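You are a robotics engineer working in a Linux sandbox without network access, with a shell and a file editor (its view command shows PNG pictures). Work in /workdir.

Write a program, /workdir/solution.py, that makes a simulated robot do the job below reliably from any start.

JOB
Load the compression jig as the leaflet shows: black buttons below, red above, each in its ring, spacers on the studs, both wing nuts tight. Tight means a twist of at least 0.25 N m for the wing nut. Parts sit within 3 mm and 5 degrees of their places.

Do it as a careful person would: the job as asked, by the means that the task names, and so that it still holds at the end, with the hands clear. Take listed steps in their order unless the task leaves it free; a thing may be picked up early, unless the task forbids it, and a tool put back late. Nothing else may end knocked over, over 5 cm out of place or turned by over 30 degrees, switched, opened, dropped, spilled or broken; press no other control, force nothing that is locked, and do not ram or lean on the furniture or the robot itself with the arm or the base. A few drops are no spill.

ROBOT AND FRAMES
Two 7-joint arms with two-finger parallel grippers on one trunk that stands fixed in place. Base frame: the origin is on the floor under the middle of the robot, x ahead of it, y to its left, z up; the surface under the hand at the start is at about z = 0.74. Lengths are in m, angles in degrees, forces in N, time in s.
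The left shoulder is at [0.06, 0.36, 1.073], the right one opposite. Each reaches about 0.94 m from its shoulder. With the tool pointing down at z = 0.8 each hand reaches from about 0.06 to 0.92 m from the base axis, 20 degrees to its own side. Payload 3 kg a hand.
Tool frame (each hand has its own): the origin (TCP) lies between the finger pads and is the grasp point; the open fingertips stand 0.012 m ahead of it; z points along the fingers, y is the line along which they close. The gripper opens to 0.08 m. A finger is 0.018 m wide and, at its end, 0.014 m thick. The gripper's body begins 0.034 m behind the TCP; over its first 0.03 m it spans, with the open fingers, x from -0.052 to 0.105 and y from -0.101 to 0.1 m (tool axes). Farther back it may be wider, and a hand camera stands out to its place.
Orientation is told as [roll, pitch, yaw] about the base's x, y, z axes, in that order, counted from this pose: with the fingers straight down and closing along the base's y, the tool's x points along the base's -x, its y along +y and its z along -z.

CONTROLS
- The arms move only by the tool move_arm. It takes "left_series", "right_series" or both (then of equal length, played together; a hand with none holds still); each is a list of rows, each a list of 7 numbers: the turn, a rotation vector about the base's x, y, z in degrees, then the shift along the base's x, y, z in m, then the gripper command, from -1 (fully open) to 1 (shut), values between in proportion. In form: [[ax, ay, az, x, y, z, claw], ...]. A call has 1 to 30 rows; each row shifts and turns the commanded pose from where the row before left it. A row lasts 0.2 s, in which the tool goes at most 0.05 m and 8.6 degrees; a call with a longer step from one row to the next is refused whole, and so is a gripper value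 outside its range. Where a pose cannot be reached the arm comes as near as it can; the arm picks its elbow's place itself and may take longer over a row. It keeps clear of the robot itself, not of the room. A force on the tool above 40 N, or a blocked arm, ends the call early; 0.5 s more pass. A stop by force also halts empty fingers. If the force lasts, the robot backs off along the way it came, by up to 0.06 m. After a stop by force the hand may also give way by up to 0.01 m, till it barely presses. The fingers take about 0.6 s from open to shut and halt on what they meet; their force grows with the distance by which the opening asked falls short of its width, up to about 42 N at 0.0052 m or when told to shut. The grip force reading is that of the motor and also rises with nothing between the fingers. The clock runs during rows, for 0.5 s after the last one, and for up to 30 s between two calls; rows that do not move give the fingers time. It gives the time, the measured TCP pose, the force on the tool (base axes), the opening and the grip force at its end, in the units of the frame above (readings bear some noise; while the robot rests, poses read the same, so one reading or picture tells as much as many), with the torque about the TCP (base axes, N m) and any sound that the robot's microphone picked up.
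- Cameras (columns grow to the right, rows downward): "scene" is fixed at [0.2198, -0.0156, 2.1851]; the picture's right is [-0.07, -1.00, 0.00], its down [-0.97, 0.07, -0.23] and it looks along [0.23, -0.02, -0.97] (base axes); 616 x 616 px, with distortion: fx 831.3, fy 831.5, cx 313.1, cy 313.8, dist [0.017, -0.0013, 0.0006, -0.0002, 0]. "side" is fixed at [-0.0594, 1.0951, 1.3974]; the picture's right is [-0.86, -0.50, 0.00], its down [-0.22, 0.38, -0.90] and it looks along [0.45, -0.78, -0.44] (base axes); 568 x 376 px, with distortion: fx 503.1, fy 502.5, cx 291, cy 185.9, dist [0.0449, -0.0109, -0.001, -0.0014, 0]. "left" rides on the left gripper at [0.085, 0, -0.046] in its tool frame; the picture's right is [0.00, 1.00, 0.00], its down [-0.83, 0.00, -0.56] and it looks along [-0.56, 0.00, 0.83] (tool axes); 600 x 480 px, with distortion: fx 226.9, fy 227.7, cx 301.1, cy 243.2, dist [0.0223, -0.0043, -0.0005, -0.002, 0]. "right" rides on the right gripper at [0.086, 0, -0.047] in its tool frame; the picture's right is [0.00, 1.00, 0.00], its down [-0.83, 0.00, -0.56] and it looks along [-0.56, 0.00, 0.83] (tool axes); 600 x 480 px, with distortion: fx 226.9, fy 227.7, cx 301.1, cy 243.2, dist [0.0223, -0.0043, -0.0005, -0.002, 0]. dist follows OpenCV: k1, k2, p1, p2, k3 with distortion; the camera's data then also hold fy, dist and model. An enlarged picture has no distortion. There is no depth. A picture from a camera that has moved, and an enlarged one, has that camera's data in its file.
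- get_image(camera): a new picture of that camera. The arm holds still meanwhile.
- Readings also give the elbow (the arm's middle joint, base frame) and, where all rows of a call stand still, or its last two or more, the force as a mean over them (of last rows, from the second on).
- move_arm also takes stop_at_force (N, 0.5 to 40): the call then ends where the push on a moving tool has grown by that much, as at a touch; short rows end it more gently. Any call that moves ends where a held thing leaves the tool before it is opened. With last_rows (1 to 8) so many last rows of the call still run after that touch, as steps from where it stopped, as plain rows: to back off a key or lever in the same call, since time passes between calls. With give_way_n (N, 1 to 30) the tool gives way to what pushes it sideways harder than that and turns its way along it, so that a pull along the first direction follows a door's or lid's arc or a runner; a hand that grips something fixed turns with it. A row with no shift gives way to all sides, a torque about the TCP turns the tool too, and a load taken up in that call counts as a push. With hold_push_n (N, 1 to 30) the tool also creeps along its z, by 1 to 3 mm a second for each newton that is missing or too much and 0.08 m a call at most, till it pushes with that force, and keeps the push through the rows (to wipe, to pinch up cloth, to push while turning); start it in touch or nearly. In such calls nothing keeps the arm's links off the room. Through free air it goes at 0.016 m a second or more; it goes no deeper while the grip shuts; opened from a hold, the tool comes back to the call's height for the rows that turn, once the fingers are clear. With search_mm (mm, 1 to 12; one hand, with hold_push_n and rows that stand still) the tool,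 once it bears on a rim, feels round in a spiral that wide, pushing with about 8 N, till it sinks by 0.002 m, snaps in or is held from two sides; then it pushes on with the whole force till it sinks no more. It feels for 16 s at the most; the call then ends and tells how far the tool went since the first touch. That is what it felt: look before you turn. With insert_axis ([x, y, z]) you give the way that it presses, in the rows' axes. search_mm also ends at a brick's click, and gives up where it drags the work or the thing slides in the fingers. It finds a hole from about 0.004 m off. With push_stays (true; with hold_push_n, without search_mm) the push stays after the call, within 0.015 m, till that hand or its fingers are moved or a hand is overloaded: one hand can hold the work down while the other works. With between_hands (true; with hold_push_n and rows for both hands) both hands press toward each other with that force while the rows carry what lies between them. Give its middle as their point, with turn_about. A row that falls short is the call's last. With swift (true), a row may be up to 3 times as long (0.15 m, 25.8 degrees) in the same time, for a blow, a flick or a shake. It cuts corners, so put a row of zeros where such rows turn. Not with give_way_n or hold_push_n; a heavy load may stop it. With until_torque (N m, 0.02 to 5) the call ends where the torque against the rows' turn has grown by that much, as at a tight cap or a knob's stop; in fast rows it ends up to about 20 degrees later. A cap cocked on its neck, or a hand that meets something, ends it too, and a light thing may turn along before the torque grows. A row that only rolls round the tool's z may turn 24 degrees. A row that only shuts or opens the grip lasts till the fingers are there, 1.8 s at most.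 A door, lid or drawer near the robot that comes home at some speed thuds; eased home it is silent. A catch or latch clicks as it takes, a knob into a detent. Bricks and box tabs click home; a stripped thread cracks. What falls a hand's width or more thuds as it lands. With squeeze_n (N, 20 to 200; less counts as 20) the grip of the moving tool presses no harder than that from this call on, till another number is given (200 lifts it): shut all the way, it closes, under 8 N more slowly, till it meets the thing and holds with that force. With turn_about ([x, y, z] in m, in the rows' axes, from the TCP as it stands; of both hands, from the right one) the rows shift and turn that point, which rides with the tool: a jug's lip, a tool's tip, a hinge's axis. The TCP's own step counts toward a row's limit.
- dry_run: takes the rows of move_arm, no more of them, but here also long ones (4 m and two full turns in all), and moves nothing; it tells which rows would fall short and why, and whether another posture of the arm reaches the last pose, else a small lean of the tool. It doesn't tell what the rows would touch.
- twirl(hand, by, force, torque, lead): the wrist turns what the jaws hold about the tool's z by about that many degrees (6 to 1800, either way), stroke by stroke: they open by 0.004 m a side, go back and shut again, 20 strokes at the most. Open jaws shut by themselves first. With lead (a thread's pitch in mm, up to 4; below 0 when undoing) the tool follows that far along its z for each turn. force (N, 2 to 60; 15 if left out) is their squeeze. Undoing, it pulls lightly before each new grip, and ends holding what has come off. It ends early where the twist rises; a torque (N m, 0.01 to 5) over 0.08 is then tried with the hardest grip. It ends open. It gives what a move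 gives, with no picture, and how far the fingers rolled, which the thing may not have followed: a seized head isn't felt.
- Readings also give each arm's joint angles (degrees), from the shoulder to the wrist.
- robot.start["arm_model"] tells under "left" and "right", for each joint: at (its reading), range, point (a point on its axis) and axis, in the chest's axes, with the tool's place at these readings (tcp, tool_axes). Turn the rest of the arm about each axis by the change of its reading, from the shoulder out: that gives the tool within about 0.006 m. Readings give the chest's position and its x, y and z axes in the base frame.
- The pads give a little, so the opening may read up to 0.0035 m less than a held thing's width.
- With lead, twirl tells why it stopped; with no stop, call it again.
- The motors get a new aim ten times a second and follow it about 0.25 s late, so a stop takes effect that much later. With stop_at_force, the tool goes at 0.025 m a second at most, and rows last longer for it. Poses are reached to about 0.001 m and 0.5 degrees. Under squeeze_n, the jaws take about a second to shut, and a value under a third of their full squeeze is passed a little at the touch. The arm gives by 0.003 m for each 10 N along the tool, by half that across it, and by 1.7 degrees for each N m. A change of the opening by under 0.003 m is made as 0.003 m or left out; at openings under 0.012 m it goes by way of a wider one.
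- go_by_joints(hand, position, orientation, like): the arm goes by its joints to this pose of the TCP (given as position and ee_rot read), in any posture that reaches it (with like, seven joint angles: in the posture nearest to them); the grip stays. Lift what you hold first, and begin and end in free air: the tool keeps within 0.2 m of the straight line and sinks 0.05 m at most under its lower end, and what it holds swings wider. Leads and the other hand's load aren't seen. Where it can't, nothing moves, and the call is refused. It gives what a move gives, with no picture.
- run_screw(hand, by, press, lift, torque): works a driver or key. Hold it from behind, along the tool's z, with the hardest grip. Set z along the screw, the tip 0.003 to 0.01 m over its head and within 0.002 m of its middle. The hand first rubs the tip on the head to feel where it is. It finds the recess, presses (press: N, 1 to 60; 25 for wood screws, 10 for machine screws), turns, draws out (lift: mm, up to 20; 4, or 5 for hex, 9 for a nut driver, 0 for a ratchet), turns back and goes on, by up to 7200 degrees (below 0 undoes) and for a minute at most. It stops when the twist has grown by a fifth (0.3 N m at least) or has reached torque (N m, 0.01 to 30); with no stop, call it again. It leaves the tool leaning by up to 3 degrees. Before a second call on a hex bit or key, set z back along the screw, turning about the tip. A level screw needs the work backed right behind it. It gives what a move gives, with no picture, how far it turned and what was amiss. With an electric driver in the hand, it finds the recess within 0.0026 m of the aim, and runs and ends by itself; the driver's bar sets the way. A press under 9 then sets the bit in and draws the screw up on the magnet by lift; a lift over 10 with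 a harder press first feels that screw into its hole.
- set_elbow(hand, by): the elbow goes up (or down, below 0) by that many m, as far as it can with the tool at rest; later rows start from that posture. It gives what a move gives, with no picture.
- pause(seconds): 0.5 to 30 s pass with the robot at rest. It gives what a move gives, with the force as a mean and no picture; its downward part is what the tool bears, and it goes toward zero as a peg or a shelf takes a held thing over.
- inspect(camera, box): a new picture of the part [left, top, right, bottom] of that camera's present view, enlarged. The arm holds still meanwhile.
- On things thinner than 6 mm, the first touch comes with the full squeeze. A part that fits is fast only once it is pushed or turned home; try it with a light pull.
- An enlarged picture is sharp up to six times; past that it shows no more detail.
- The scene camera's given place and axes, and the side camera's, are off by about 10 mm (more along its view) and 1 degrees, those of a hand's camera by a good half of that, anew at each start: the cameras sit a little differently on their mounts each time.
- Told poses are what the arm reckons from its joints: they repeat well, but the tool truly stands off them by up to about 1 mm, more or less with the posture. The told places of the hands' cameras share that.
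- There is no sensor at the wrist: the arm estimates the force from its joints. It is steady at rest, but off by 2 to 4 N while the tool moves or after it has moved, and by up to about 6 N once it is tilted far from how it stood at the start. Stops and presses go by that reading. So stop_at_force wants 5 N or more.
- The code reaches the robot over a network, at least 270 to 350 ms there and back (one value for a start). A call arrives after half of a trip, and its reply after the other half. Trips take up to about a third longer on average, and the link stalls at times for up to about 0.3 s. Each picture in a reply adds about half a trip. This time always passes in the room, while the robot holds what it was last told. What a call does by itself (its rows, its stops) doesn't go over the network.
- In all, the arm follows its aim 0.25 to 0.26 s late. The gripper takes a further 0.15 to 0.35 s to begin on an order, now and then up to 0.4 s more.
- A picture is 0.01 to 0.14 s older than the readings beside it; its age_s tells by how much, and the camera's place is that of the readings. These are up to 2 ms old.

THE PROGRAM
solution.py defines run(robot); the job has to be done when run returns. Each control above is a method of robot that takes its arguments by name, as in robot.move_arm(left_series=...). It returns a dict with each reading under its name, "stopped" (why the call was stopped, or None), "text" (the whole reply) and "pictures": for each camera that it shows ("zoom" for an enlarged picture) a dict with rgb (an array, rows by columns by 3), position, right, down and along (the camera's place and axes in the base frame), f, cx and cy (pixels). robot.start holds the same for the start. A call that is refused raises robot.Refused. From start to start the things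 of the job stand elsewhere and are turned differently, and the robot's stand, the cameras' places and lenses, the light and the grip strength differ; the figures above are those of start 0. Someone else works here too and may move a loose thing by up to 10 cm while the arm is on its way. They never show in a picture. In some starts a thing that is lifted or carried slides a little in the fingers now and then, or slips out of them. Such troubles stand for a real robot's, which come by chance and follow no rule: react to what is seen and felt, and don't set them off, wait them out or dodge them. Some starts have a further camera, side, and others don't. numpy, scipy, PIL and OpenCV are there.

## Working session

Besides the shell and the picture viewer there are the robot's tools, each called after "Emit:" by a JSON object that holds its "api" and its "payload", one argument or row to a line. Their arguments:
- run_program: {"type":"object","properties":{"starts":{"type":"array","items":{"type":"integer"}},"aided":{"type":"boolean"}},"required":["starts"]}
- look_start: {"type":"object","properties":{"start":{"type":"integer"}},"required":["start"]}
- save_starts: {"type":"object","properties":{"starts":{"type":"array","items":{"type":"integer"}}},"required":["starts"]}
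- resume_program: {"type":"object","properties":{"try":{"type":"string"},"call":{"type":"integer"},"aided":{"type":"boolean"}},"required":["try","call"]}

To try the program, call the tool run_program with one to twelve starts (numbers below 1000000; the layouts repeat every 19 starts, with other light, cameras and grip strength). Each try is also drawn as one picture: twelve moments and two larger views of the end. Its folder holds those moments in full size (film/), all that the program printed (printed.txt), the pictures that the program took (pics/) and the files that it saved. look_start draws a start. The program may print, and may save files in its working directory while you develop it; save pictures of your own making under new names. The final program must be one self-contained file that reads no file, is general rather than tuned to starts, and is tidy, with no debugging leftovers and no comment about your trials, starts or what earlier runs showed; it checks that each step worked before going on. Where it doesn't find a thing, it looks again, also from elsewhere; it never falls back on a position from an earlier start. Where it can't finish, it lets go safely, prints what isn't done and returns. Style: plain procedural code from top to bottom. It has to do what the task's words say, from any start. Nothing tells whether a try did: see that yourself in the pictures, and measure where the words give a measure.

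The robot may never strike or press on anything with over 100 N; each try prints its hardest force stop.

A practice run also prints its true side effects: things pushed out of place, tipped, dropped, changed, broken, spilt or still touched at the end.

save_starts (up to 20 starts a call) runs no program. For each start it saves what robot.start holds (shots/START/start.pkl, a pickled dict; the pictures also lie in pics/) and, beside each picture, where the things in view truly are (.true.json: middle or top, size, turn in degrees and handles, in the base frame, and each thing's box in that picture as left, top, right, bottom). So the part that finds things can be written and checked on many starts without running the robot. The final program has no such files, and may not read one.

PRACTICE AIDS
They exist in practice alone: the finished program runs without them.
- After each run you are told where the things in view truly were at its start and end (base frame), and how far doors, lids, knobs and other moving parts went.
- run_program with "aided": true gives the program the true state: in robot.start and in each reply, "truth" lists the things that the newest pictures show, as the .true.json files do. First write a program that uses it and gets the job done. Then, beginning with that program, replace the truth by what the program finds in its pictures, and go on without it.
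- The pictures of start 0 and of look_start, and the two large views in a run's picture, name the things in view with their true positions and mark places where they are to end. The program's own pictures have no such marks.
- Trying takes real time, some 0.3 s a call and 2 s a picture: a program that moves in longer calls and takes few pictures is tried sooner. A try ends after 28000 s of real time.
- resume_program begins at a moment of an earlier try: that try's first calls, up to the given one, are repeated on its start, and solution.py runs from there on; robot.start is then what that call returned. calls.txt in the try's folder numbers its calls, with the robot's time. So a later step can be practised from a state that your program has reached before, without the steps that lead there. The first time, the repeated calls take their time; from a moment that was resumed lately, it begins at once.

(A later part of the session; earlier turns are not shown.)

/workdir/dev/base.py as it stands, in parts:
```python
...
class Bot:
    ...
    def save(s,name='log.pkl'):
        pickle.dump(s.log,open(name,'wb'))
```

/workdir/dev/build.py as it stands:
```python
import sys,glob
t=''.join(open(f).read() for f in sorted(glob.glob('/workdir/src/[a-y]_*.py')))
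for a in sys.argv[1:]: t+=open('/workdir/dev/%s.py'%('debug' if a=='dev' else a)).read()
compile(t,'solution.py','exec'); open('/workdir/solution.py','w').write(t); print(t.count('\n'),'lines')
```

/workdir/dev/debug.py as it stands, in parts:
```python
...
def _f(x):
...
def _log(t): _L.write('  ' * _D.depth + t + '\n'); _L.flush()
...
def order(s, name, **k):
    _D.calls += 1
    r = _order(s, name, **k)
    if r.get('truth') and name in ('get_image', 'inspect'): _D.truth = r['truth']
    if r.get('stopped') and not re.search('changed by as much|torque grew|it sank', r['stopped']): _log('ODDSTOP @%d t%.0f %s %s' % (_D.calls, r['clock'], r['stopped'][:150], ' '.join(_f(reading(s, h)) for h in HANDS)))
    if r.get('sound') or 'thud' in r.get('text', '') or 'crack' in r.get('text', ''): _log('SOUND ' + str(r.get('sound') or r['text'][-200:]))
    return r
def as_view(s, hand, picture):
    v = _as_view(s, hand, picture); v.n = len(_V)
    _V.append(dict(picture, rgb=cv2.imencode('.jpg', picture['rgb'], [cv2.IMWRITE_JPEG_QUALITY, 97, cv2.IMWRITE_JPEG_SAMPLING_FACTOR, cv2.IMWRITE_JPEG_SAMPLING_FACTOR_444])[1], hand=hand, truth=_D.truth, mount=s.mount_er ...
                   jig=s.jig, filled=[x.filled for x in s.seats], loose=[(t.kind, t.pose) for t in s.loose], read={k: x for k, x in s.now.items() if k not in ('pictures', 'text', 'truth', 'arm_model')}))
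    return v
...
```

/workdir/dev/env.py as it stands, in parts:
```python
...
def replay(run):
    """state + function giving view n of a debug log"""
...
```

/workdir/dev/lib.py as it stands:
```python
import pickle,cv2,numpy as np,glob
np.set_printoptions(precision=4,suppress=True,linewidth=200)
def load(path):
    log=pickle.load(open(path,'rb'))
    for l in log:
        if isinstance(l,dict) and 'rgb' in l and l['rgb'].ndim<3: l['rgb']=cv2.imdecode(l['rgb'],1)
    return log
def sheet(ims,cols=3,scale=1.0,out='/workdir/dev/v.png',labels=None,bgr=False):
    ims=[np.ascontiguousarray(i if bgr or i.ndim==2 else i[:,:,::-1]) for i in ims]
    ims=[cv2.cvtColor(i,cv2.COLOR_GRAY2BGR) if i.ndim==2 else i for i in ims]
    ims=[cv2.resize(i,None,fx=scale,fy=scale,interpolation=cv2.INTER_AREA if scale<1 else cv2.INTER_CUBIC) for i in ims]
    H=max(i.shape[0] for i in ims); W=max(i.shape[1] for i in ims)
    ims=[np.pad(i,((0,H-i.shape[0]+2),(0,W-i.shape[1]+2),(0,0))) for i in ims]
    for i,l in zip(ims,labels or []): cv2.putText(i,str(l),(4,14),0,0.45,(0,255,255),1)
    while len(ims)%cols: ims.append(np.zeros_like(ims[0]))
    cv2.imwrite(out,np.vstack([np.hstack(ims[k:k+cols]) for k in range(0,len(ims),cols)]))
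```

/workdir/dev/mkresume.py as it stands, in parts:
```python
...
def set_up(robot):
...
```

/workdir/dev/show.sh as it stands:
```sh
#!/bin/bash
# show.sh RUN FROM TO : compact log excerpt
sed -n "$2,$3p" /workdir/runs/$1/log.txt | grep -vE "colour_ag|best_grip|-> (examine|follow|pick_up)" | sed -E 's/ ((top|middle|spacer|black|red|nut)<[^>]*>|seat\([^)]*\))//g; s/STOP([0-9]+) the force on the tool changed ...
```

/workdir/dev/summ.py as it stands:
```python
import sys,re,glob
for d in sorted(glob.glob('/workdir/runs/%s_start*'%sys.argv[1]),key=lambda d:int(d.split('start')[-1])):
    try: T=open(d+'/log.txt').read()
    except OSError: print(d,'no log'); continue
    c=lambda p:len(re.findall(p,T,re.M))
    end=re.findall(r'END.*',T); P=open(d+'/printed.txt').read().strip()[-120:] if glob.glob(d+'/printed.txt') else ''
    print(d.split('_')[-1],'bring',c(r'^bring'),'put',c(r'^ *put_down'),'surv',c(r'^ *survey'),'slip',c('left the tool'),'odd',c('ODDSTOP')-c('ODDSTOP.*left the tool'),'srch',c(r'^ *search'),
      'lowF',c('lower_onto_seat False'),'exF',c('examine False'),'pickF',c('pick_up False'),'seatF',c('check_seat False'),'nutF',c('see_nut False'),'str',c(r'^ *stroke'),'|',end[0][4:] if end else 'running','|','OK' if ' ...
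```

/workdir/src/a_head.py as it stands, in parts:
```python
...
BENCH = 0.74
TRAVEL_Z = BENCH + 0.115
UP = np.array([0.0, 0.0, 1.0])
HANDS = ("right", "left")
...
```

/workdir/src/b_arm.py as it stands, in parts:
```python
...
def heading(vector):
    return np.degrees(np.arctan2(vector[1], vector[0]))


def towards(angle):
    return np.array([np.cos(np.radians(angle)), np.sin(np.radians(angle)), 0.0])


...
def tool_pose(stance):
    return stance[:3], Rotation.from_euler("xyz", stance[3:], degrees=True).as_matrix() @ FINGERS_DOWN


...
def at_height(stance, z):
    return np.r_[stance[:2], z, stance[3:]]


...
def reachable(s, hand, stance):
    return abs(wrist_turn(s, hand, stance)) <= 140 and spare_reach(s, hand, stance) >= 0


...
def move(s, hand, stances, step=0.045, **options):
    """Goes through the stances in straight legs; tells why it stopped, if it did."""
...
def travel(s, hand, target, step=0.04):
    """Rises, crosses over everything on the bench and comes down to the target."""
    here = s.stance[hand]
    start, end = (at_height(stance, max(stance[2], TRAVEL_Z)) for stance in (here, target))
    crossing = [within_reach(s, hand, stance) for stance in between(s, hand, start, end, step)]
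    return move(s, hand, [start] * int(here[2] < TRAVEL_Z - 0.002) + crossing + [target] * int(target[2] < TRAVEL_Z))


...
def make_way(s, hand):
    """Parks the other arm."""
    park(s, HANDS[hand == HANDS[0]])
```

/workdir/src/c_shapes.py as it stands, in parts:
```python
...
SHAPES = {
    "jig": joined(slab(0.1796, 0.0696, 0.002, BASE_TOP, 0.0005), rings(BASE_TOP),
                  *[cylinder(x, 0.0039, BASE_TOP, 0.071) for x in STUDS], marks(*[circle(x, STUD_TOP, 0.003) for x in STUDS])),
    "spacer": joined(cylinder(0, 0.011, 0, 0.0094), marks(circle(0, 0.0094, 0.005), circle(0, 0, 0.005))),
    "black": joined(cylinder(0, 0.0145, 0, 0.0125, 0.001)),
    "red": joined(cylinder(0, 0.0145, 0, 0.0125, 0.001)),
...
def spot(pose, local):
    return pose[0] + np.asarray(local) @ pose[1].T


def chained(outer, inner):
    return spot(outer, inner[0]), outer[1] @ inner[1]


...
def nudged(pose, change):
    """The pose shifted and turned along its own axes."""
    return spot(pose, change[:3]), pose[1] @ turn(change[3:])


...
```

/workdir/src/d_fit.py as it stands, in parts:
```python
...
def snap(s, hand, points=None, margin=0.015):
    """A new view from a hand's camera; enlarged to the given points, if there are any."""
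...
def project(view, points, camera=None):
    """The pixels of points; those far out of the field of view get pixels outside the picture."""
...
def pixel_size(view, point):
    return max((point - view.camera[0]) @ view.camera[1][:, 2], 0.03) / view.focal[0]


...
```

View /workdir/runs/026_start4/film.png

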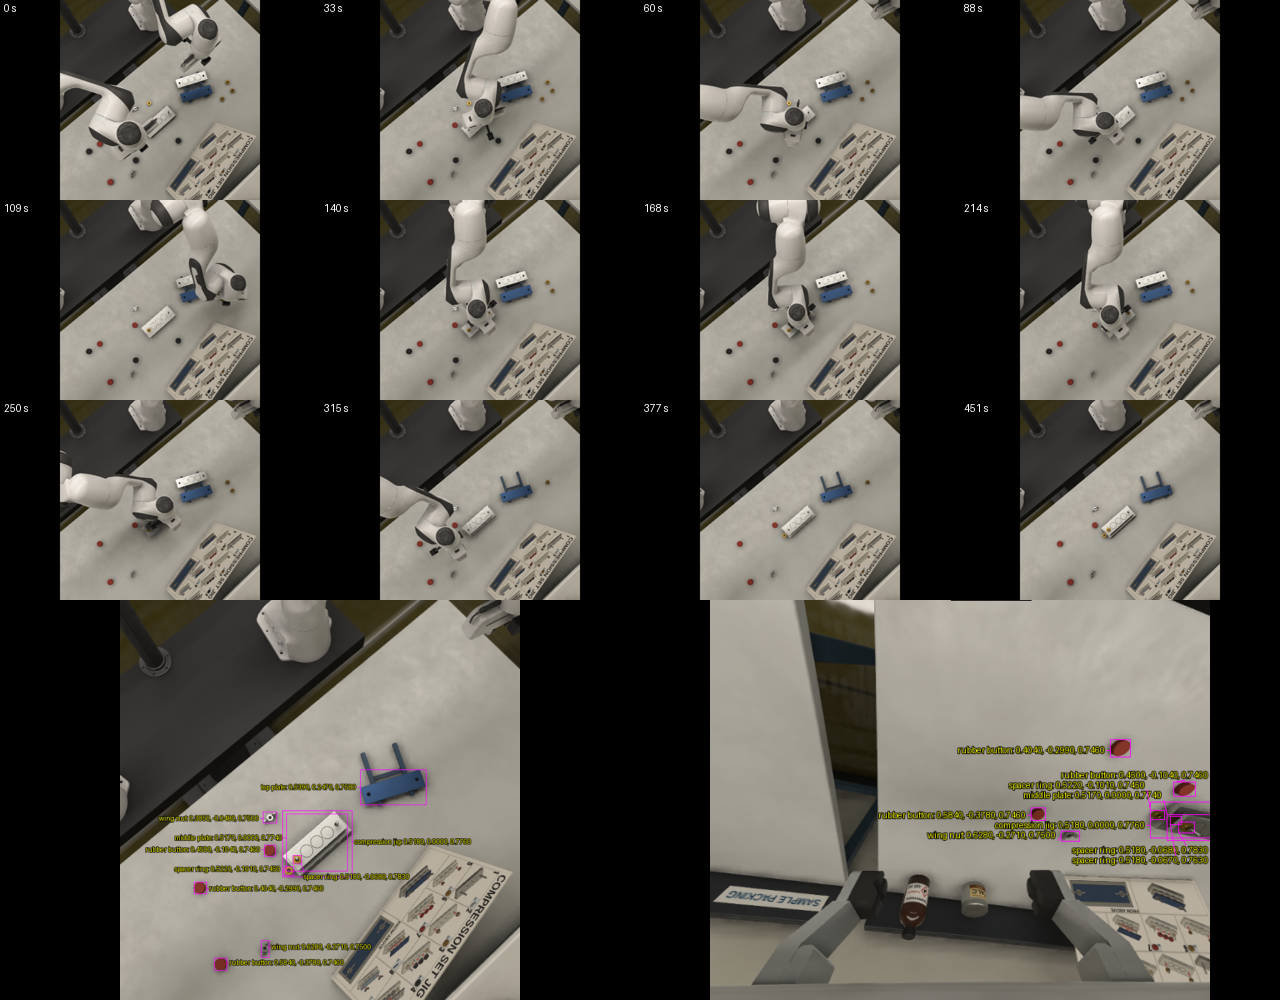

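```bash
cd /workdir && dev/show.sh 026_start4 160 240 190; echo; grep -n -B14 -A12 "ODDSTOP @66" runs/026_start0/log.txt | sed -E 's/ ((top|middle|spacer|black|red|nut)<[^>]*>|seat\([^)]*\))//g' | cut -c1-230
```

```text
-> approach grip(l hold <0 0 14.0|-180.0 0 -180.0>)
pick_up  grip(l hold <0 0 14.0|-180.0 0 -180.0>)  @62
move l [657.8 10.0 779.0|0 0 -30.0] 
move l [657.8 10.0 754.0|0 0 -30.0] stop_at_force=10-> None off 0.2 0.1 -0.1|0.1 at [657.6 9.9 754.1|-0.1 -0.1 -29.9] w41.1 F[-0.9, 1.8, 1.1] M0.16
set_jaws  left 0 -> 0264 at [657.6 9.9 754.0|-0.1 -0.1 -29.9] w26.4 F[-0.9, 1.6, 1.0] M0.19
seat_part  grip(l hold <0 0 14.0|-180.0 0 -180.0>)  @65
carry_to_seat  grip(l hold <0 0 14.0|-180.0 0 -180.0>)  @65
move l [518.2 -1.4 855.0|0 0 -89.8] 
follow_slide  grip(l hold <0 0 14.0|-180.0 0 -180.0>)  @66
fit (v25) black -> (<518.6 -1.4 842.9|0 0 -89.7> 0.811) vs truth [0.6 0.6 1.1] tilt 0 yaw -98.0
fit (v25) black -> (<518.3 -1.4 842.2|0 6.9 -89.7> 0.695) vs truth [ 0.3 -0.1  0.4] tilt 0 yaw -98.0
fit (v26) jig -> (<518.3 -1.5 740.0|0 0 90.3> 0.817) vs truth [ 0.3 -1.4  0.5] tilt 0 yaw -90.0
-> carry_to_seat [518.0 -1.5 771.5|0 0 -89.7]
lower_onto_seat  grip(l hold <0 0.3 12.1|180.0 0 -180.0>) [518.0 -1.5 771.5|0 0 -89.7]  @68
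move l [518.0 -1.5 786.5|0 0 -89.7] 
move l [518.0 -1.5 771.0|0 0 -89.7] stop_at_force=8-> None off 0.3 -0.1 -0.5|0.3 at [517.7 -1.4 771.5|0.1 0.3 -89.6] w26.4 F[1.3, 1.2, 2.5] M0.08
-> lower_onto_seat True
set_jaws  left 038 -> 0384 at [517.8 -1.4 771.4|0.1 0.3 -89.6] w38.4 F[1.2, 1.1, 2.5] M0.08
move l [517.9 -1.4 811.1|0 0.1 -89.7] step=0.03
-> seat_part True
-> bring None
check_stack   @72
move l [518.3 -1.5 880.0|0 0 0.3] 
fit (v27) jig -> (<518.3 -1.4 740.2|0 0 90.2> 0.717) vs truth [ 0.2 -1.4  0.7] tilt 0 yaw -90.0
check_seat  (v27)  @74
fit (v27) spacer -> (<518.8 -67.9 758.0|0 0 90.2> 0.805) vs truth [ 0.7 -0.9 -0.3] tilt 0 yaw 122.0
-> check_seat True
check_seat  (v27)  @74
fit (v27) spacer -> (<517.8 65.5 758.0|0 0 90.2> 0.842) vs truth [-0.2 -1.5 -0.3] tilt 0 yaw 109.0
-> check_seat True
check_seat  (v27)  @74
fit (v27) black -> (<517.3 -3.2 758.0|0 0 90.2> 0.912) vs truth [ 0.3 -1.2  0.3] tilt 0 yaw -98.0
-> check_seat False
move l [518.3 -1.4 880.0|0 0 50.2] 
move l [518.3 -1.4 880.0|0 0 -49.8] 
fit (v28 v29) jig -> (<518.3 -1.1 740.3|0 0 90.2> 0.846) vs truth [ 0.3 -1.1  0.8] tilt 0 yaw -90.0
check_seat  (v28 v29)  @78
fit (v28 v29) spacer -> (<518.8 -67.7 758.1|-0.3 0.4 90.2> 0.828) vs truth [ 0.7 -0.7 -0.2] tilt 0 yaw 122.0
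-> check_seat True
check_seat  (v28 v29)  @78
fit (v28 v29) spacer -> (<518.0 65.6 758.1|-0.2 -0.2 90.2> 0.848) vs truth [-0.  -1.4 -0.2] tilt 0 yaw 109.0
-> check_seat True
check_seat  (v28 v29)  @78
fit (v28 v29) black -> (<517.5 -3.2 758.1|-0.3 0.3 90.2> 0.865) vs truth [ 0.4 -1.2  0.3] tilt 0 yaw -98.0
-> check_seat False
-> check_stack None
bring   @78
approach   @78
move l [517.5 -3.2 855.0|0 0 -74.8] 
examine  left  @79
fit (v30) black -> (<517.5 -3.0 758.1|0 0 90.2> 0.889) vs truth [ 0.5 -1.   0.3] tilt 0 yaw -98.0
-> approach grip(l hold <0 0 14.0|180.0 0 180.0>)
pick_up  grip(l hold <0 0 14.0|180.0 0 180.0>)  @80
move l [517.5 -3.0 797.1|0 0 -89.8] 
move l [517.5 -3.0 772.1|0 0 -89.8] stop_at_force=10-> None off 0 -0.7 -0.1|0.1 at [517.5 -2.3 772.2|0.1 0.1 -89.9] w40.8 F[-1.0, 2.6, 0.8] M0.26
set_jaws  left 0 -> 0264 at [517.4 -2.3 772.1|0.1 0.1 -89.9] w26.4 F[-1.6, 2.3, 0.9] M0.2
put_down  grip(l hold <0 0 14.0|180.0 0 180.0>)  @83
stance_at_bare_place  grip(l hold <0 0 14.0|180.0 0 180.0>) -> [620.0 -60.0 754.0|0 0 -121.9]
move l [620.0 -60.0 766.0|0 0 -121.9] 
move l [620.0 -60.0 754.0|0 0 -121.9] stop_at_force=8-> None off -0.2 0.5 0|0.2 at [620.2 -60.5 754.0|-0.1 -0.2 -121.9] w26.4 F[-1.3, 1.7, -0.7] M0.11
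set_jaws  left 049 -> 0495 at [620.2 -60.5 754.1|-0.1 -0.2 -121.9] w49.5 F[-1.3, 1.6, -0.6] M0.11
move l [620.1 -60.2 794.0|0 -0.1 -121.9] step=0.03
-> put_down True
-> bring None
bring   @87
approach   @87

139-    set_jaws  right 0 -> 0.0207 at [693.4 97.1 754.8|-0.2 0.1 90.2] w20.7 F[-0.9, -0.6, 0.6] M0.1
140-  -> pick_up True
141-  seat_part  grip(right [693.6 96.8 754.0|-0.0 0.0 90.0] hold <-0.0 0.0 14.0|180.0 0.0 180.0>)  @60
142-    carry_to_seat  grip(right [693.6 96.8 754.0|-0.0 0.0 90.0] hold <-0.0 0.0 14.0|180.0 0.0 180.0>)  @60
143-      move r [568.4 -65.7 855.0|-0.0 0.0 89.9] -> None off 0.5 0.6 -0.1|0.3
144-      follow_slide  grip(right [693.6 96.8 754.0|-0.0 0.0 90.0] hold <-0.0 0.0 14.0|180.0 0.0 180.0>)  @61
145-        fit (v25) spacer -> (<568.2 -65.8 840.1|-0.0 -0.0 90.0> 0.8) vs truth [ 1.2  1.2 -0.2] tilt 0 yaw -128.0
146-        fit (v25) spacer -> (<568.0 -65.8 841.0|-0.0 -5.6 90.0> 0.724) vs truth [1.  0.7 0.7] tilt 0 yaw -128.0
147-      -> follow_slide True hold <-0.0 0.1 14.9|-180.0 0.0 180.0> TRUE [ 1.2  1.3 10. ] tilt 0
148-      fit (v26) jig -> (<568.8 0.6 740.0|-0.0 -0.0 90.1> 0.778) vs truth [0.8 0.5 0.5] tilt 0 yaw -90.0
149-    -> carry_to_seat [569.0 -65.9 782.5|-0.0 0.0 90.1]
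150-    lower_onto_seat  grip(right [693.6 96.8 754.0|-0.0 0.0 90.0] hold <-0.0 0.1 14.9|-180.0 0.0 180.0>) [569.0 -65.9 782.5|-0.0 0.0 90.1]  @63
151-      move r [569.0 -65.9 832.9|-0.0 0.0 90.1] -> None off -0.3 -0.5 0.2|0.1
152-      move r [569.0 -65.9 782.0|-0.0 0.0 90.1] stop_at_force=8-> STOP1 the force on the tool changed by as much as w off -0.4 -0.1 -44.1|0.1 at [569.4 -65.8 826.1|-0.1 -0.1 90.2] w20.7 F[0.5, 0.3, 0.4] M0.19
153:      ODDSTOP @66 t152 stopped in row 2 (right hand): the force on the tool passed its limit at 40 N (the readings are from after the stop); the commanded pose is now the me [568.5 -65.8 779.3|-0.1 -0.1 90.2] [450.0 599.9 1050
154-      search-> STOP2 the force on the tool passed its limit at 40  at [568.5 -65.8 779.3|-0.1 -0.1 90.2] w20.7 F[-0.1, -0.6, 0.7] M-0.12
155-      move r [568.9 -65.9 782.0|-0.0 0.0 90.1] stop_at_force=8-> None off 0.8 0.0 0.1|0.1 at [568.1 -65.9 781.9|-0.1 -0.1 90.2] w20.7 F[-0.4, -0.6, -0.6] M-0.09
156-    -> lower_onto_seat True
157-    set_jaws  right 0.031 -> 0.0307 at [568.2 -65.8 782.0|-0.1 -0.1 90.2] w30.7 F[-0.4, -0.5, -0.4] M-0.09
158-    move r [568.7 -65.9 822.0|-0.0 -0.0 90.1] step=0.03-> None off 0.7 0.1 0.1|0.1
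159-  -> seat_part True
160--> bring None
161-check_stack   @69
162-  move r [568.8 0.6 880.0|0.0 0.0 0.1] -> None off 0.1 0.4 0.0|0.1
163-  fit (v27) jig -> (<568.5 0.7 740.1|-0.0 -0.0 90.0> 0.735) vs truth [0.4 0.7 0.6] tilt 0 yaw -90.0
164-  check_seat  (v27)  @71
165-    fit (v27) spacer -> (<568.0 -65.7 758.0|-0.0 0.0 90.0> 0.78) vs truth [ 0.   1.3 -0.3] tilt 0 yaw -128.0
```

```bash
cd /workdir && cat dev/nutz.py; cat dev/t7.py | head -40; for r in 0 2 5 7 8; do grep -A8 "gauge_nuts  " runs/026_start$r/log.txt | grep -E "fit" | cut -c1-150; done; python3 dev/summ.py 026
```

```text
def nut_heights(L):
    """exact foot heights per view: {view: [(true xy, z)]}, from the helix, counted back from the end"""
    S={}
    for n,l in enumerate(L):
        J=[t for t in l['truth'] or [] if t['name']=='compression jig']
        if not J: continue
        jp=upright(*J[0]['centre'][:2],BENCH,J[0]['yaw'])
        for t in l['truth']:
            q=(np.array(t['centre'])-jp[0])@jp[1]*1e3
            if t['name']=='wing nut' and abs(abs(q[0])-66.5)<3 and abs(q[1])<3 and 50<q[2]<74: S.setdefault(int(np.sign(q[0])),[]).append((t['yaw']-J[0]['yaw'],q[2],t['foot_top_z'][0]*1e3-740,n,*t['centre'][:2]))
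    out={}
    for k,v in S.items():
        v=np.array(v); d=np.r_[0,np.cumsum((-np.diff(v[:,0])+40)%360-40)]/360*1.25
        z0=(max((v[:,1]-11+d).max(),(v[:,2]-0.5+d).max())+min((v[:,1]-10+d).min(),(v[:,2]+0.5+d).min()))/2
        for row,dd in zip(v,d): out.setdefault(int(row[3]),[]).append((row[4:],z0-dd))
    return out
exec(open('/workdir/dev/env.py').read()); exec(open('/workdir/dev/nutz.py').read())
import re,PIL.Image as I
ims=[]
for st in (0,2,5,8):
    run='026_start%d'%st; s,L,view=replay(run); T=open(f'/workdir/runs/{run}/log.txt').read(); H=nut_heights(L)
    g=T[T.index('gauge_nuts'):T.index('-> gauge_nuts')]; F=re.findall(r'fit \(v(\d+)\) (\w+) -> \((<[^>]*>) ([\d.]+)',g); n=int(F[0][0]); jig=P(F[0][2]); v=view(n)
    for _,k,p,q in F[1:3]:
        p=P(p); e=(v.camera[0]-p[0])@p[1]; c=abs(e[1])/np.hypot(*e[:2])
        if c<0.8: continue
        X,Z=np.meshgrid(np.arange(-24,24,0.08),np.arange(24,-4,-0.08)); pts=spot(p,np.dstack([X,X*0+1.8*np.sign(e[1]),Z])/1e3)
        im=np.clip(sample(v.rgb,project(v,pts))*190/np.percentile(v.rgb,85),0,255).astype('u1')
        C=np.array(((7,2),(12,4.5),(21,14.5),(20,21),(11.5,21),(7,11.5)))
        for sg in (1,-1):
            for x,z in C: cv2.circle(im,(int((sg*x+24)/.08),int((24-z)/.08)),2,(255,0,0),-1)
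        for x in range(-20,21,5):
            for z in range(0,21,5): cv2.circle(im,(int((x+24)/.08),int((24-z)/.08)),1,(255,255,0),-1)
        ims.append(im); print(st,round(c,2))
ims=ims[:4]
I.fromarray(np.vstack([np.hstack(ims[:2]),np.hstack(ims[-2:])])).save('dev/v.png')
    fit (v97) jig -> (<566.4 -0.9 739.3|0.1 0.0 91.4> 0.702) vs truth [ 0.5  0.1 -0.2] tilt 0 yaw -89.0
    fit (v97) nut -> (<568.2 -67.4 800.0|0.1 -0.1 160.2> 0.726) vs truth [ 1.2  0.6 -1.5] tilt 0 yaw -20.0
    fit (v97) nut -> (<565.0 65.8 799.1|-0.2 -0.0 -29.1> 0.873) vs truth [ 1.  -0.2 -1.4] tilt 0 yaw -29.0
    fit (v98) jig -> (<566.8 -0.9 740.0|-0.0 -0.0 91.4> 0.847) vs truth [0.8 0.1 0.5] tilt 0 yaw -89.0
    fit (v100) jig -> (<596.5 22.3 739.4|0.1 -0.1 177.5> 0.814) vs truth [-0.4  0.3 -0.1] tilt 0 yaw 177.0
    fit (v100) nut -> (<663.2 19.4 799.6|-0.1 0.1 -40.0> 0.688) vs truth [-0.8  0.4 -0.9] tilt 0 yaw 141.0
    fit (v100) nut -> (<530.1 25.2 799.7|-0.0 0.0 147.6> 0.708) vs truth [ 0.1  0.2 -0.8] tilt 0 yaw -33.0
    fit (v101) jig -> (<596.4 21.4 740.0|-0.0 -0.0 177.5> 0.931) vs truth [-0.6 -0.6  0.5] tilt 0 yaw 177.0
    fit (v92) jig -> (<566.4 12.0 739.8|-0.1 -0.0 97.4> 0.866) vs truth [-0.7 -0.1  0.3] tilt 0 yaw -83.0
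    fit (v92) nut -> (<574.8 -54.1 800.6|-0.1 0.1 143.7> 0.699) vs truth [-0.3 -0.1 -0.9] tilt 0 yaw -37.0
    fit (v92) nut -> (<557.8 78.0 799.1|0.0 -0.1 -24.6> 0.754) vs truth [-0.3 -0.  -0.4] tilt 0 yaw 154.0
    fit (v93) jig -> (<566.8 11.9 740.0|-0.0 -0.0 98.0> 0.702) vs truth [-0.2 -0.1  0.5] tilt 0 yaw -83.0
    fit (v106) jig -> (<656.3 -128.6 740.0|-0.1 -0.0 44.8> 0.831) vs truth [-0.8  0.5  0.5] tilt 0 yaw -135.0
    fit (v106) nut -> (<609.0 -175.5 800.7|-0.1 0.0 128.1> 0.631) vs truth [-0.   0.5 -0.8] tilt 0 yaw -52.0
    fit (v106) nut -> (<703.4 -81.6 800.1|-0.1 -0.1 -48.3> 0.64) vs truth [-1.6  0.4 -0.4] tilt 0 yaw 131.0
    fit (v107) jig -> (<656.7 -129.2 740.0|-0.0 -0.0 44.7> 0.839) vs truth [-0.3 -0.2  0.5] tilt 0 yaw -135.0
    fit (v96) jig -> (<680.7 65.3 739.7|-0.0 0.0 121.2> 0.802) vs truth [-0.3 -0.7  0.2] tilt 0 yaw -59.0
    fit (v96) nut -> (<715.1 8.3 800.5|-0.1 -0.0 141.2> 0.68) vs truth [-0.9 -0.8 -1. ] tilt 0 yaw 141.0
    fit (v96) nut -> (<646.2 122.3 799.1|-0.0 0.2 156.3> 0.644) vs truth [ 0.1 -0.7 -1.4] tilt 0 yaw 149.0
    fit (v97) jig -> (<680.2 65.3 739.9|0.0 -0.0 121.3> 0.875) vs truth [-0.8 -0.7  0.4] tilt 0 yaw -59.0
start0 bring 17 put 1 surv 1 slip 3 odd 1 srch 2 lowF 0 exF 0 pickF 0 seatF 0 nutF 0 str 26 | sim 1049 s, real 514 s, 483 calls | OK
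start2 bring 18 put 2 surv 1 slip 0 odd 0 srch 2 lowF 0 exF 1 pickF 1 seatF 0 nutF 0 str 27 | sim 1079 s, real 528 s, 506 calls | OK
start4 bring 25 put 3 surv 1 slip 3 odd 0 srch 0 lowF 0 exF 0 pickF 0 seatF 2 nutF 0 str 0 | sim 451 s, real 199 s, 235 calls |  a part (spacer) cannot be taken. Parts not in place: spacer, red, red, red, top, nut, nut. The wing nuts are not tight.
start5 bring 16 put 2 surv 0 slip 0 odd 0 srch 1 lowF 0 exF 0 pickF 0 seatF 0 nutF 0 str 25 | sim 967 s, real 475 s, 463 calls | OK
start7 bring 17 put 1 surv 2 slip 6 odd 0 srch 1 lowF 0 exF 0 pickF 0 seatF 1 nutF 0 str 25 | sim 1066 s, real 537 s, 500 calls | OK
start8 bring 16 put 1 surv 0 slip 0 odd 0 srch 2 lowF 0 exF 0 pickF 0 seatF 3 nutF 0 str 26 | sim 1014 s, real 514 s, 481 calls | OK
```

```bash
cd /workdir && cat > dev/t8.py <<'E'
exec(open('/workdir/dev/env.py').read())
import PIL.Image as I
ims=[]
for run,n in (('026_start8',96),('026_start5',92),('026_start8',97),('026_start5',93)):
    s,L,view=replay(run); v=view(n); print(v.focal,pixel_size(v,s.jig[0]+0.06*UP))
    ims.append(np.clip(v.rgb*190/np.percentile(v.rgb,85),0,255).astype('u1')[:478,:598])
I.fromarray(np.vstack([np.hstack(ims[:2]),np.hstack(ims[-2:])])).save('dev/v.png')
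E
python3 dev/t8.py
```

```text
[482.8 482.8] 0.0003321491958872863
[474.7 474.7] 0.00033147307393168997
[492. 492.] 0.0003741817835366332
[469. 469.] 0.0003800845930026865
```

View /workdir/dev/v.png

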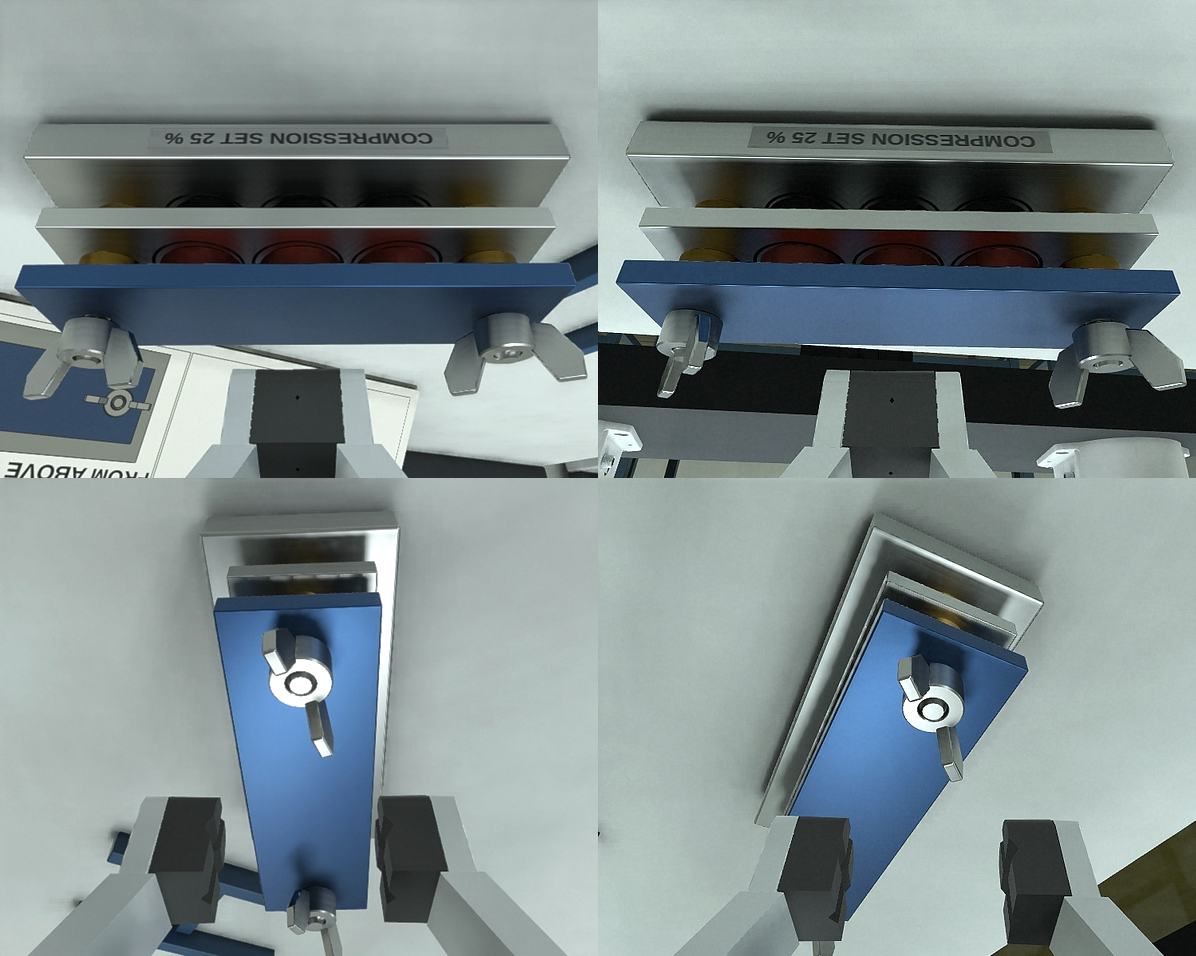

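```bash
cd /workdir && nproc; cat dev/mkresume.py; echo ----; cat dev/resume.py | cut -c1-200 | head -20; echo ----; cat dev/probe.py; echo ----; cat dev/exp1.py; grep -n "^ *gauge_nuts\|^tighten" runs/026_start*/log.txt | cut -c1-60,200-; grep -n "^tighten" runs/026_start*/log.txt
```

```text
2
"""python3 dev/mkresume.py RUN CALL -> dev/resume.py (state of the last view at or before CALL)"""
import sys,pickle,base64,zlib,os,numpy as np
run,call=sys.argv[1],int(sys.argv[2])
L=pickle.load(open(f'/workdir/runs/{run}/log.pkl','rb')); st=pickle.load(open(f'/workdir/shots/{int(run.split("start")[-1])%19}/start.pkl','rb'))
l=[x for x in L if x['call']<=call][-1]
tl=lambda p: None if p is None else (p[0].tolist(),p[1].tolist())
d=dict(mount={x['hand']:x['mount'].tolist() for x in L},jig=tl(l['jig']),filled=[tl(p) for p in l['filled']],loose=[(k,tl(p)) for k,p in l['loose']],hand=l['hand'],
       arm={h:{'point':np.array(st['arm_model'][h]['point']).tolist()} for h in ('left','right')})
open('/workdir/dev/resume.py','w').write('''

_fresh_set_up, _saved = set_up, %r
def set_up(robot):
    start = dict(robot.start, arm_model=_saved['arm'])
    start['chest position'] = [0, 0, 1.0731]
    start['pictures'] = {h: robot.get_image(camera=h)['pictures'][h] for h in HANDS}
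    s = _fresh_set_up(SimpleNamespace(start=start)); s.robot = robot
    pose = lambda p: p and (np.array(p[0]), np.array(p[1]))
    s.mount_error = {h: np.array(m) for h, m in _saved['mount'].items()}
    s.jig, s.hand = pose(_saved['jig']), _saved['hand']
    for seat, f in zip(s.seats, _saved['filled']): seat.filled = pose(f)
    s.loose = [SimpleNamespace(kind=k, pose=pose(p), tries=0) for k, p in _saved['loose']]
    s.opening = {h: max(start[h + '_width'], 0.03) for h in HANDS}
    s.clutter, s.bare = np.zeros((0, 3)), np.zeros(GRID.shape[:2])
    return s
''' % d)
print('view',L.index(l) if 0 else [i for i,x in enumerate(L) if x is l],'call',l['call'])
----


_fresh_set_up, _saved = set_up, {'mount': {'right': [0.004513698516939014, -0.0005788957298846768, 0.01179415159447884, -0.10136149646868707, -0.17764178689500057, -0.5043378183779487], 'left': [0.004
def set_up(robot):
    start = dict(robot.start, arm_model=_saved['arm'])
    start['chest position'] = [0, 0, 1.0731]
    start['pictures'] = {h: robot.get_image(camera=h)['pictures'][h] for h in HANDS}
    s = _fresh_set_up(SimpleNamespace(start=start)); s.robot = robot
    pose = lambda p: p and (np.array(p[0]), np.array(p[1]))
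    s.mount_error = {h: np.array(m) for h, m in _saved['mount'].items()}
    s.jig, s.hand = pose(_saved['jig']), _saved['hand']
    for seat, f in zip(s.seats, _saved['filled']): seat.filled = pose(f)
    s.loose = [SimpleNamespace(kind=k, pose=pose(p), tries=0) for k, p in _saved['loose']]
    s.opening = {h: max(start[h + '_width'], 0.03) for h in HANDS}
    s.clutter, s.bare = np.zeros((0, 3)), np.zeros(GRID.shape[:2])
    return s
----


def tell(s, hand, tag):
    r = order(s, "get_image", camera=hand)
    T = r.get("truth") or []
    J = [t for t in T if t["name"] == "compression jig"]
    if not J: return _log("TELL none")
    jp = upright(*J[0]["centre"][:2], BENCH, J[0]["yaw"]); N, B, lag = [], [], None
    for t in T:
        q = (np.array(t["centre"]) - jp[0]) @ jp[1] * 1e3
        if t["name"] == "wing nut" and q[2] > 40:
            N.append((q[0], "%+4.0f z%.0f/%.0f" % (t["yaw"] - J[0]["yaw"], q[2], t["foot_top_z"][0] * 1e3 - 740)))
            if apart(t["centre"], s.stance[hand]) < 0.02: lag = wrap(t["yaw"] - s.now[hand + "_ee_rot"][2], 180)
        if t["name"] == "rubber button" and q[2] > 15: B.append((q[2] // 15 * 100 + q[0], "%+.0f%+.0f" % (q[0] - 35 * round(q[0] / 35), q[1])))
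    _log("TELL %-6s lag%5.1f w%.1f F%.0f,%.0f,%.0f Mz%5.2f jig%.0f %s B %s" % (tag, lag or 0, s.now[hand + "_width"] * 1e3, *s.now[hand + "_ft_force"], s.now[hand + "_moment"][2],
         J[0]["yaw"], " | ".join(x for _, x in sorted(N)), " ".join(x for _, x in sorted(B))))
    return lag


def probe(s, hand, seat, steps, by, offset=0):
    see_nut(s, hand, seat, easy_yaw(s, hand, s.jig[0]) + 45)
    axis = spot(s.jig, np.r_[seat.place[:2], max(seat.filled[0][2], seat.place[2] + 0.001)])
    easy = easy_yaw(s, hand, axis)
    wrist = wrap(heading(seat.filled[1][:, 0]) + heading(s.jig[1][:, 0]) + offset - easy - 20, 180) + 20
    stance = np.r_[axis + 0.0145 * UP, 0, 0, easy + wrist]
    s.opening[hand] = 0.032
    move(s, hand, [at_height(stance, BENCH + 0.105)]); move(s, hand, [stance], stop_at_force=10)
    set_jaws(s, hand, 0.0)
    for k in range(steps):
        play(s, hand, [np.r_[0, 0, -by / 3, 0, 0, 0]] * 3 + [np.zeros(6)] * 3)
        hard = abs(tell(s, hand, "step%d" % k) or 0) > 28
        if hard: break
    set_jaws(s, hand, 0.032)
    if hard: tell(s, hand, "opened")
    let_go(s, hand, 0.032)
    return hard


def big(s, hand, seat, by):
    see_nut(s, hand, seat, easy_yaw(s, hand, s.jig[0]) + 45)
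    axis = spot(s.jig, np.r_[seat.place[:2], max(seat.filled[0][2], seat.place[2] + 0.001)])
    easy, sign = easy_yaw(s, hand, axis), np.sign(by)
    wrist = wrap(heading(seat.filled[1][:, 0]) + heading(s.jig[1][:, 0]) - 22.5 * sign - easy - 45 * sign, 180) + 45 * sign
    stance = np.r_[axis + 0.0145 * UP, 0, 0, easy + wrist]
    s.opening[hand] = 0.032
    move(s, hand, [at_height(stance, BENCH + 0.105)]); move(s, hand, [stance], stop_at_force=10)
    set_jaws(s, hand, 0.0)
    play(s, hand, [np.r_[0, 0, -by / 10, 0, 0, 0]] * 10 + [np.zeros(6)] * 2); tell(s, hand, "big")
    let_go(s, hand, 0.032)
----


_stroke = stroke
def stroke(s, seat, by, pace):
    r = _stroke(s, seat, by, pace)
    tell(s, s.hand, "x%+.0f by %.0f turned %.0f %s" % (seat.place[0] * 1e3, by, *r))
    return r


def run(robot):
    s = set_up(robot)
    for h in HANDS: move(s, h, [at_height(s.stance[h], max(s.stance[h][2], BENCH + 0.125))])
    tell(s, s.hand, "start")
    tighten(s)
    for view, jig in side_views(s):
        _log("TELL side " + " ".join(_f(measure(s, view, jig, seat, [0.003, 0.003, 0.0002, 0.2, 0.2, 2], 0.005)) for seat in s.seats if seat.kind in (*BUTTONS, *PLATES)))
runs/026_start0/log.txt:1028:tighten   @392
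runs/026_start0/log.txt:1029:  gauge_nuts  (seat(nut -66 <-6
runs/026_start2/log.txt:1043:tighten   @407
runs/026_start2/log.txt:1044:  gauge_nuts  (seat(nut -66 <-6
runs/026_start5/log.txt:1011:tighten   @386
runs/026_start5/log.txt:1012:  gauge_nuts  (seat(nut -66 <-6
runs/026_start7/log.txt:1096:tighten   @417
runs/026_start7/log.txt:1097:  gauge_nuts  (seat(nut -66 <-6
runs/026_start8/log.txt:1047:tighten   @390
runs/026_start8/log.txt:1048:  gauge_nuts  (seat(nut -66 <-6
runs/026_start0/log.txt:1028:tighten   @392
runs/026_start2/log.txt:1043:tighten   @407
runs/026_start5/log.txt:1011:tighten   @386
runs/026_start7/log.txt:1096:tighten   @417
runs/026_start8/log.txt:1047:tighten   @390
```

```bash
cd /workdir && cat > dev/exp2.py <<'E'


def lows(s):
    nuts = [seat for seat in s.seats if seat.kind == "nut"]
    for hand, side in product(sorted(HANDS, key=lambda name: name != s.hand), (90, -90)):
        yaw = heading(s.jig[1][:, 0]) + side
        done = False
        for z, tilt, back in ((0.095, -30, 0.05), (0.08, -30, 0.05)):
            stance = np.r_[s.jig[0] - back * towards(yaw) + z * UP, 0, tilt, yaw]
            if not (reachable(s, hand, stance) and reachable(s, hand, at_height(stance, TRAVEL_Z))):
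                _log("unreachable %s %s %s" % (hand, side, z)); continue
            make_way(s, hand)
            s.opening[hand] = 0.0
            travel(s, hand, stance)
            v = [snap(s, hand, spot(s.jig, SHAPES["jig"].skin), 0.01)]
            for seat in nuts:
                camera = nudged(chained(tool_pose(s.stance[hand]), s.told_mount[hand]), s.mount_error[hand])
                c = project(s.lens[hand], spot(s.jig, seat.place + [0, 0, 0.008]), camera)
                v.append(as_view(s, hand, order(s, "inspect", camera=hand, box=[int(c[0] - 50), int(c[1] - 40), int(c[0] + 50), int(c[1] + 40)])["pictures"]["zoom"]))
            _log("LOW %s %s %s %s" % (hand, side, z, _f(v)))


def run(robot):
    s = set_up(robot)
    for h in HANDS: move(s, h, [at_height(s.stance[h], max(s.stance[h][2], BENCH + 0.125))])
    lows(s)
E
python3 dev/mkresume.py 026_start8 390 && python3 dev/build.py resume exp2 dev; sed -n 388,393p runs/026_start8/calls.txt | cut -c1-150
```

```text
view [95] call 390
1474 lines
388 801.3 s move_arm
389 807.0 s move_arm
390 807.3 s inspect
391 811.9 s move_arm
392 812.3 s inspect
393 816.7 s move_arm
```

Emit:
{"api": "resume_program", "payload": {
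  "try": "026_start8",
  "call": 390,
  "aided": true
}}

```text
start 8: the program ran to its end; ended at 846 s after 29 calls; force stops 0; side effects: none; picture: runs/027_start8/film.png
truly, at the start (base frame, m): compression jig middle [0.686, 0.068, 0.776], turned -61.0 degrees; spacer ring middle [0.519, 0.259, 0.745], turned 41.0 degrees; spacer ring middle [0.775, 0.274, 0.745], turned -72.0 degrees; rubber button middle [0.792, -0.095, 0.746], turned 78.0 degrees; rubber button middle [0.53, -0.025, 0.746], turned 35.0 degrees; rubber button middle [0.584, -0.067, 0.746], turned 94.0 degrees; middle plate middle [0.613, 0.265, 0.758], turned -90.0 degrees; spacer ring middle [0.652, 0.399, 0.745], turned -126.0 degrees; spacer ring middle [0.763, 0.354, 0.745], turned 77.0 degrees; rubber button middle [0.761, -0.199, 0.746], turned -144.0 degrees; rubber button middle [0.747, -0.323, 0.746], turned -114.0 degrees; rubber button middle [0.476, -0.163, 0.746], turned -83.0 degrees; top plate middle [0.693, 0.265, 0.758], turned -90.0 degrees; wing nut middle [0.528, -0.101, 0.75], turned -38.0 degrees; wing nut middle [0.676, -0.278, 0.75], turned 104.0 degrees; plate rest middle [0.653, 0.265, 0.747], turned -90.0 degrees
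truly, at the end (base frame, m): compression jig middle [0.681, 0.066, 0.776], turned -59.0 degrees; spacer ring middle [0.647, 0.123, 0.763], turned 43.0 degrees; spacer ring middle [0.716, 0.009, 0.763], turned -102.0 degrees; rubber button middle [0.699, 0.037, 0.764], turned 124.0 degrees; rubber button middle [0.663, 0.095, 0.764], turned 82.0 degrees; rubber button middle [0.682, 0.067, 0.764], turned 125.0 degrees; middle plate middle [0.681, 0.065, 0.774], turned -59.0 degrees; spacer ring middle [0.647, 0.123, 0.783], turned -137.0 degrees; spacer ring middle [0.716, 0.009, 0.783], turned 18.0 degrees; rubber button middle [0.681, 0.066, 0.785], turned -82.0 degrees; rubber button middle [0.663, 0.095, 0.785], turned -38.0 degrees; rubber button middle [0.699, 0.036, 0.785], turned -37.0 degrees; top plate middle [0.682, 0.066, 0.795], turned -59.0 degrees; wing nut middle [0.716, 0.009, 0.812], turned 141.0 degrees; wing nut middle [0.646, 0.123, 0.811], turned 149.0 degrees; plate rest middle [0.653, 0.265, 0.747], turned -90.0 degrees
```

```bash
cd /workdir && grep -E "LOW|unreach" runs/027_start8/log.txt; cat > dev/t8.py <<'E'
exec(open('/workdir/dev/env.py').read())
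import PIL.Image as I
L=load('/workdir/runs/027_start8/log.pkl')
ims=[cv2.resize(np.clip(l['rgb']*190./np.percentile(l['rgb'],85),0,255).astype('u1')[::-1,::-1],(500,400)) for l in L[2:8]]
I.fromarray(np.vstack([np.hstack(ims[:3]),np.hstack(ims[3:])])).save('dev/v.png')
E
python3 dev/t8.py
```

```text
unreachable right 90 0.095
unreachable right 90 0.08
LOW right -90 0.095 (v2 v3 v4)
LOW right -90 0.08 (v5 v6 v7)
LOW left 90 0.095 (v8 v9 v10)
LOW left 90 0.08 (v11 v12 v13)
LOW left -90 0.095 (v14 v15 v16)
LOW left -90 0.08 (v17 v18 v19)
```

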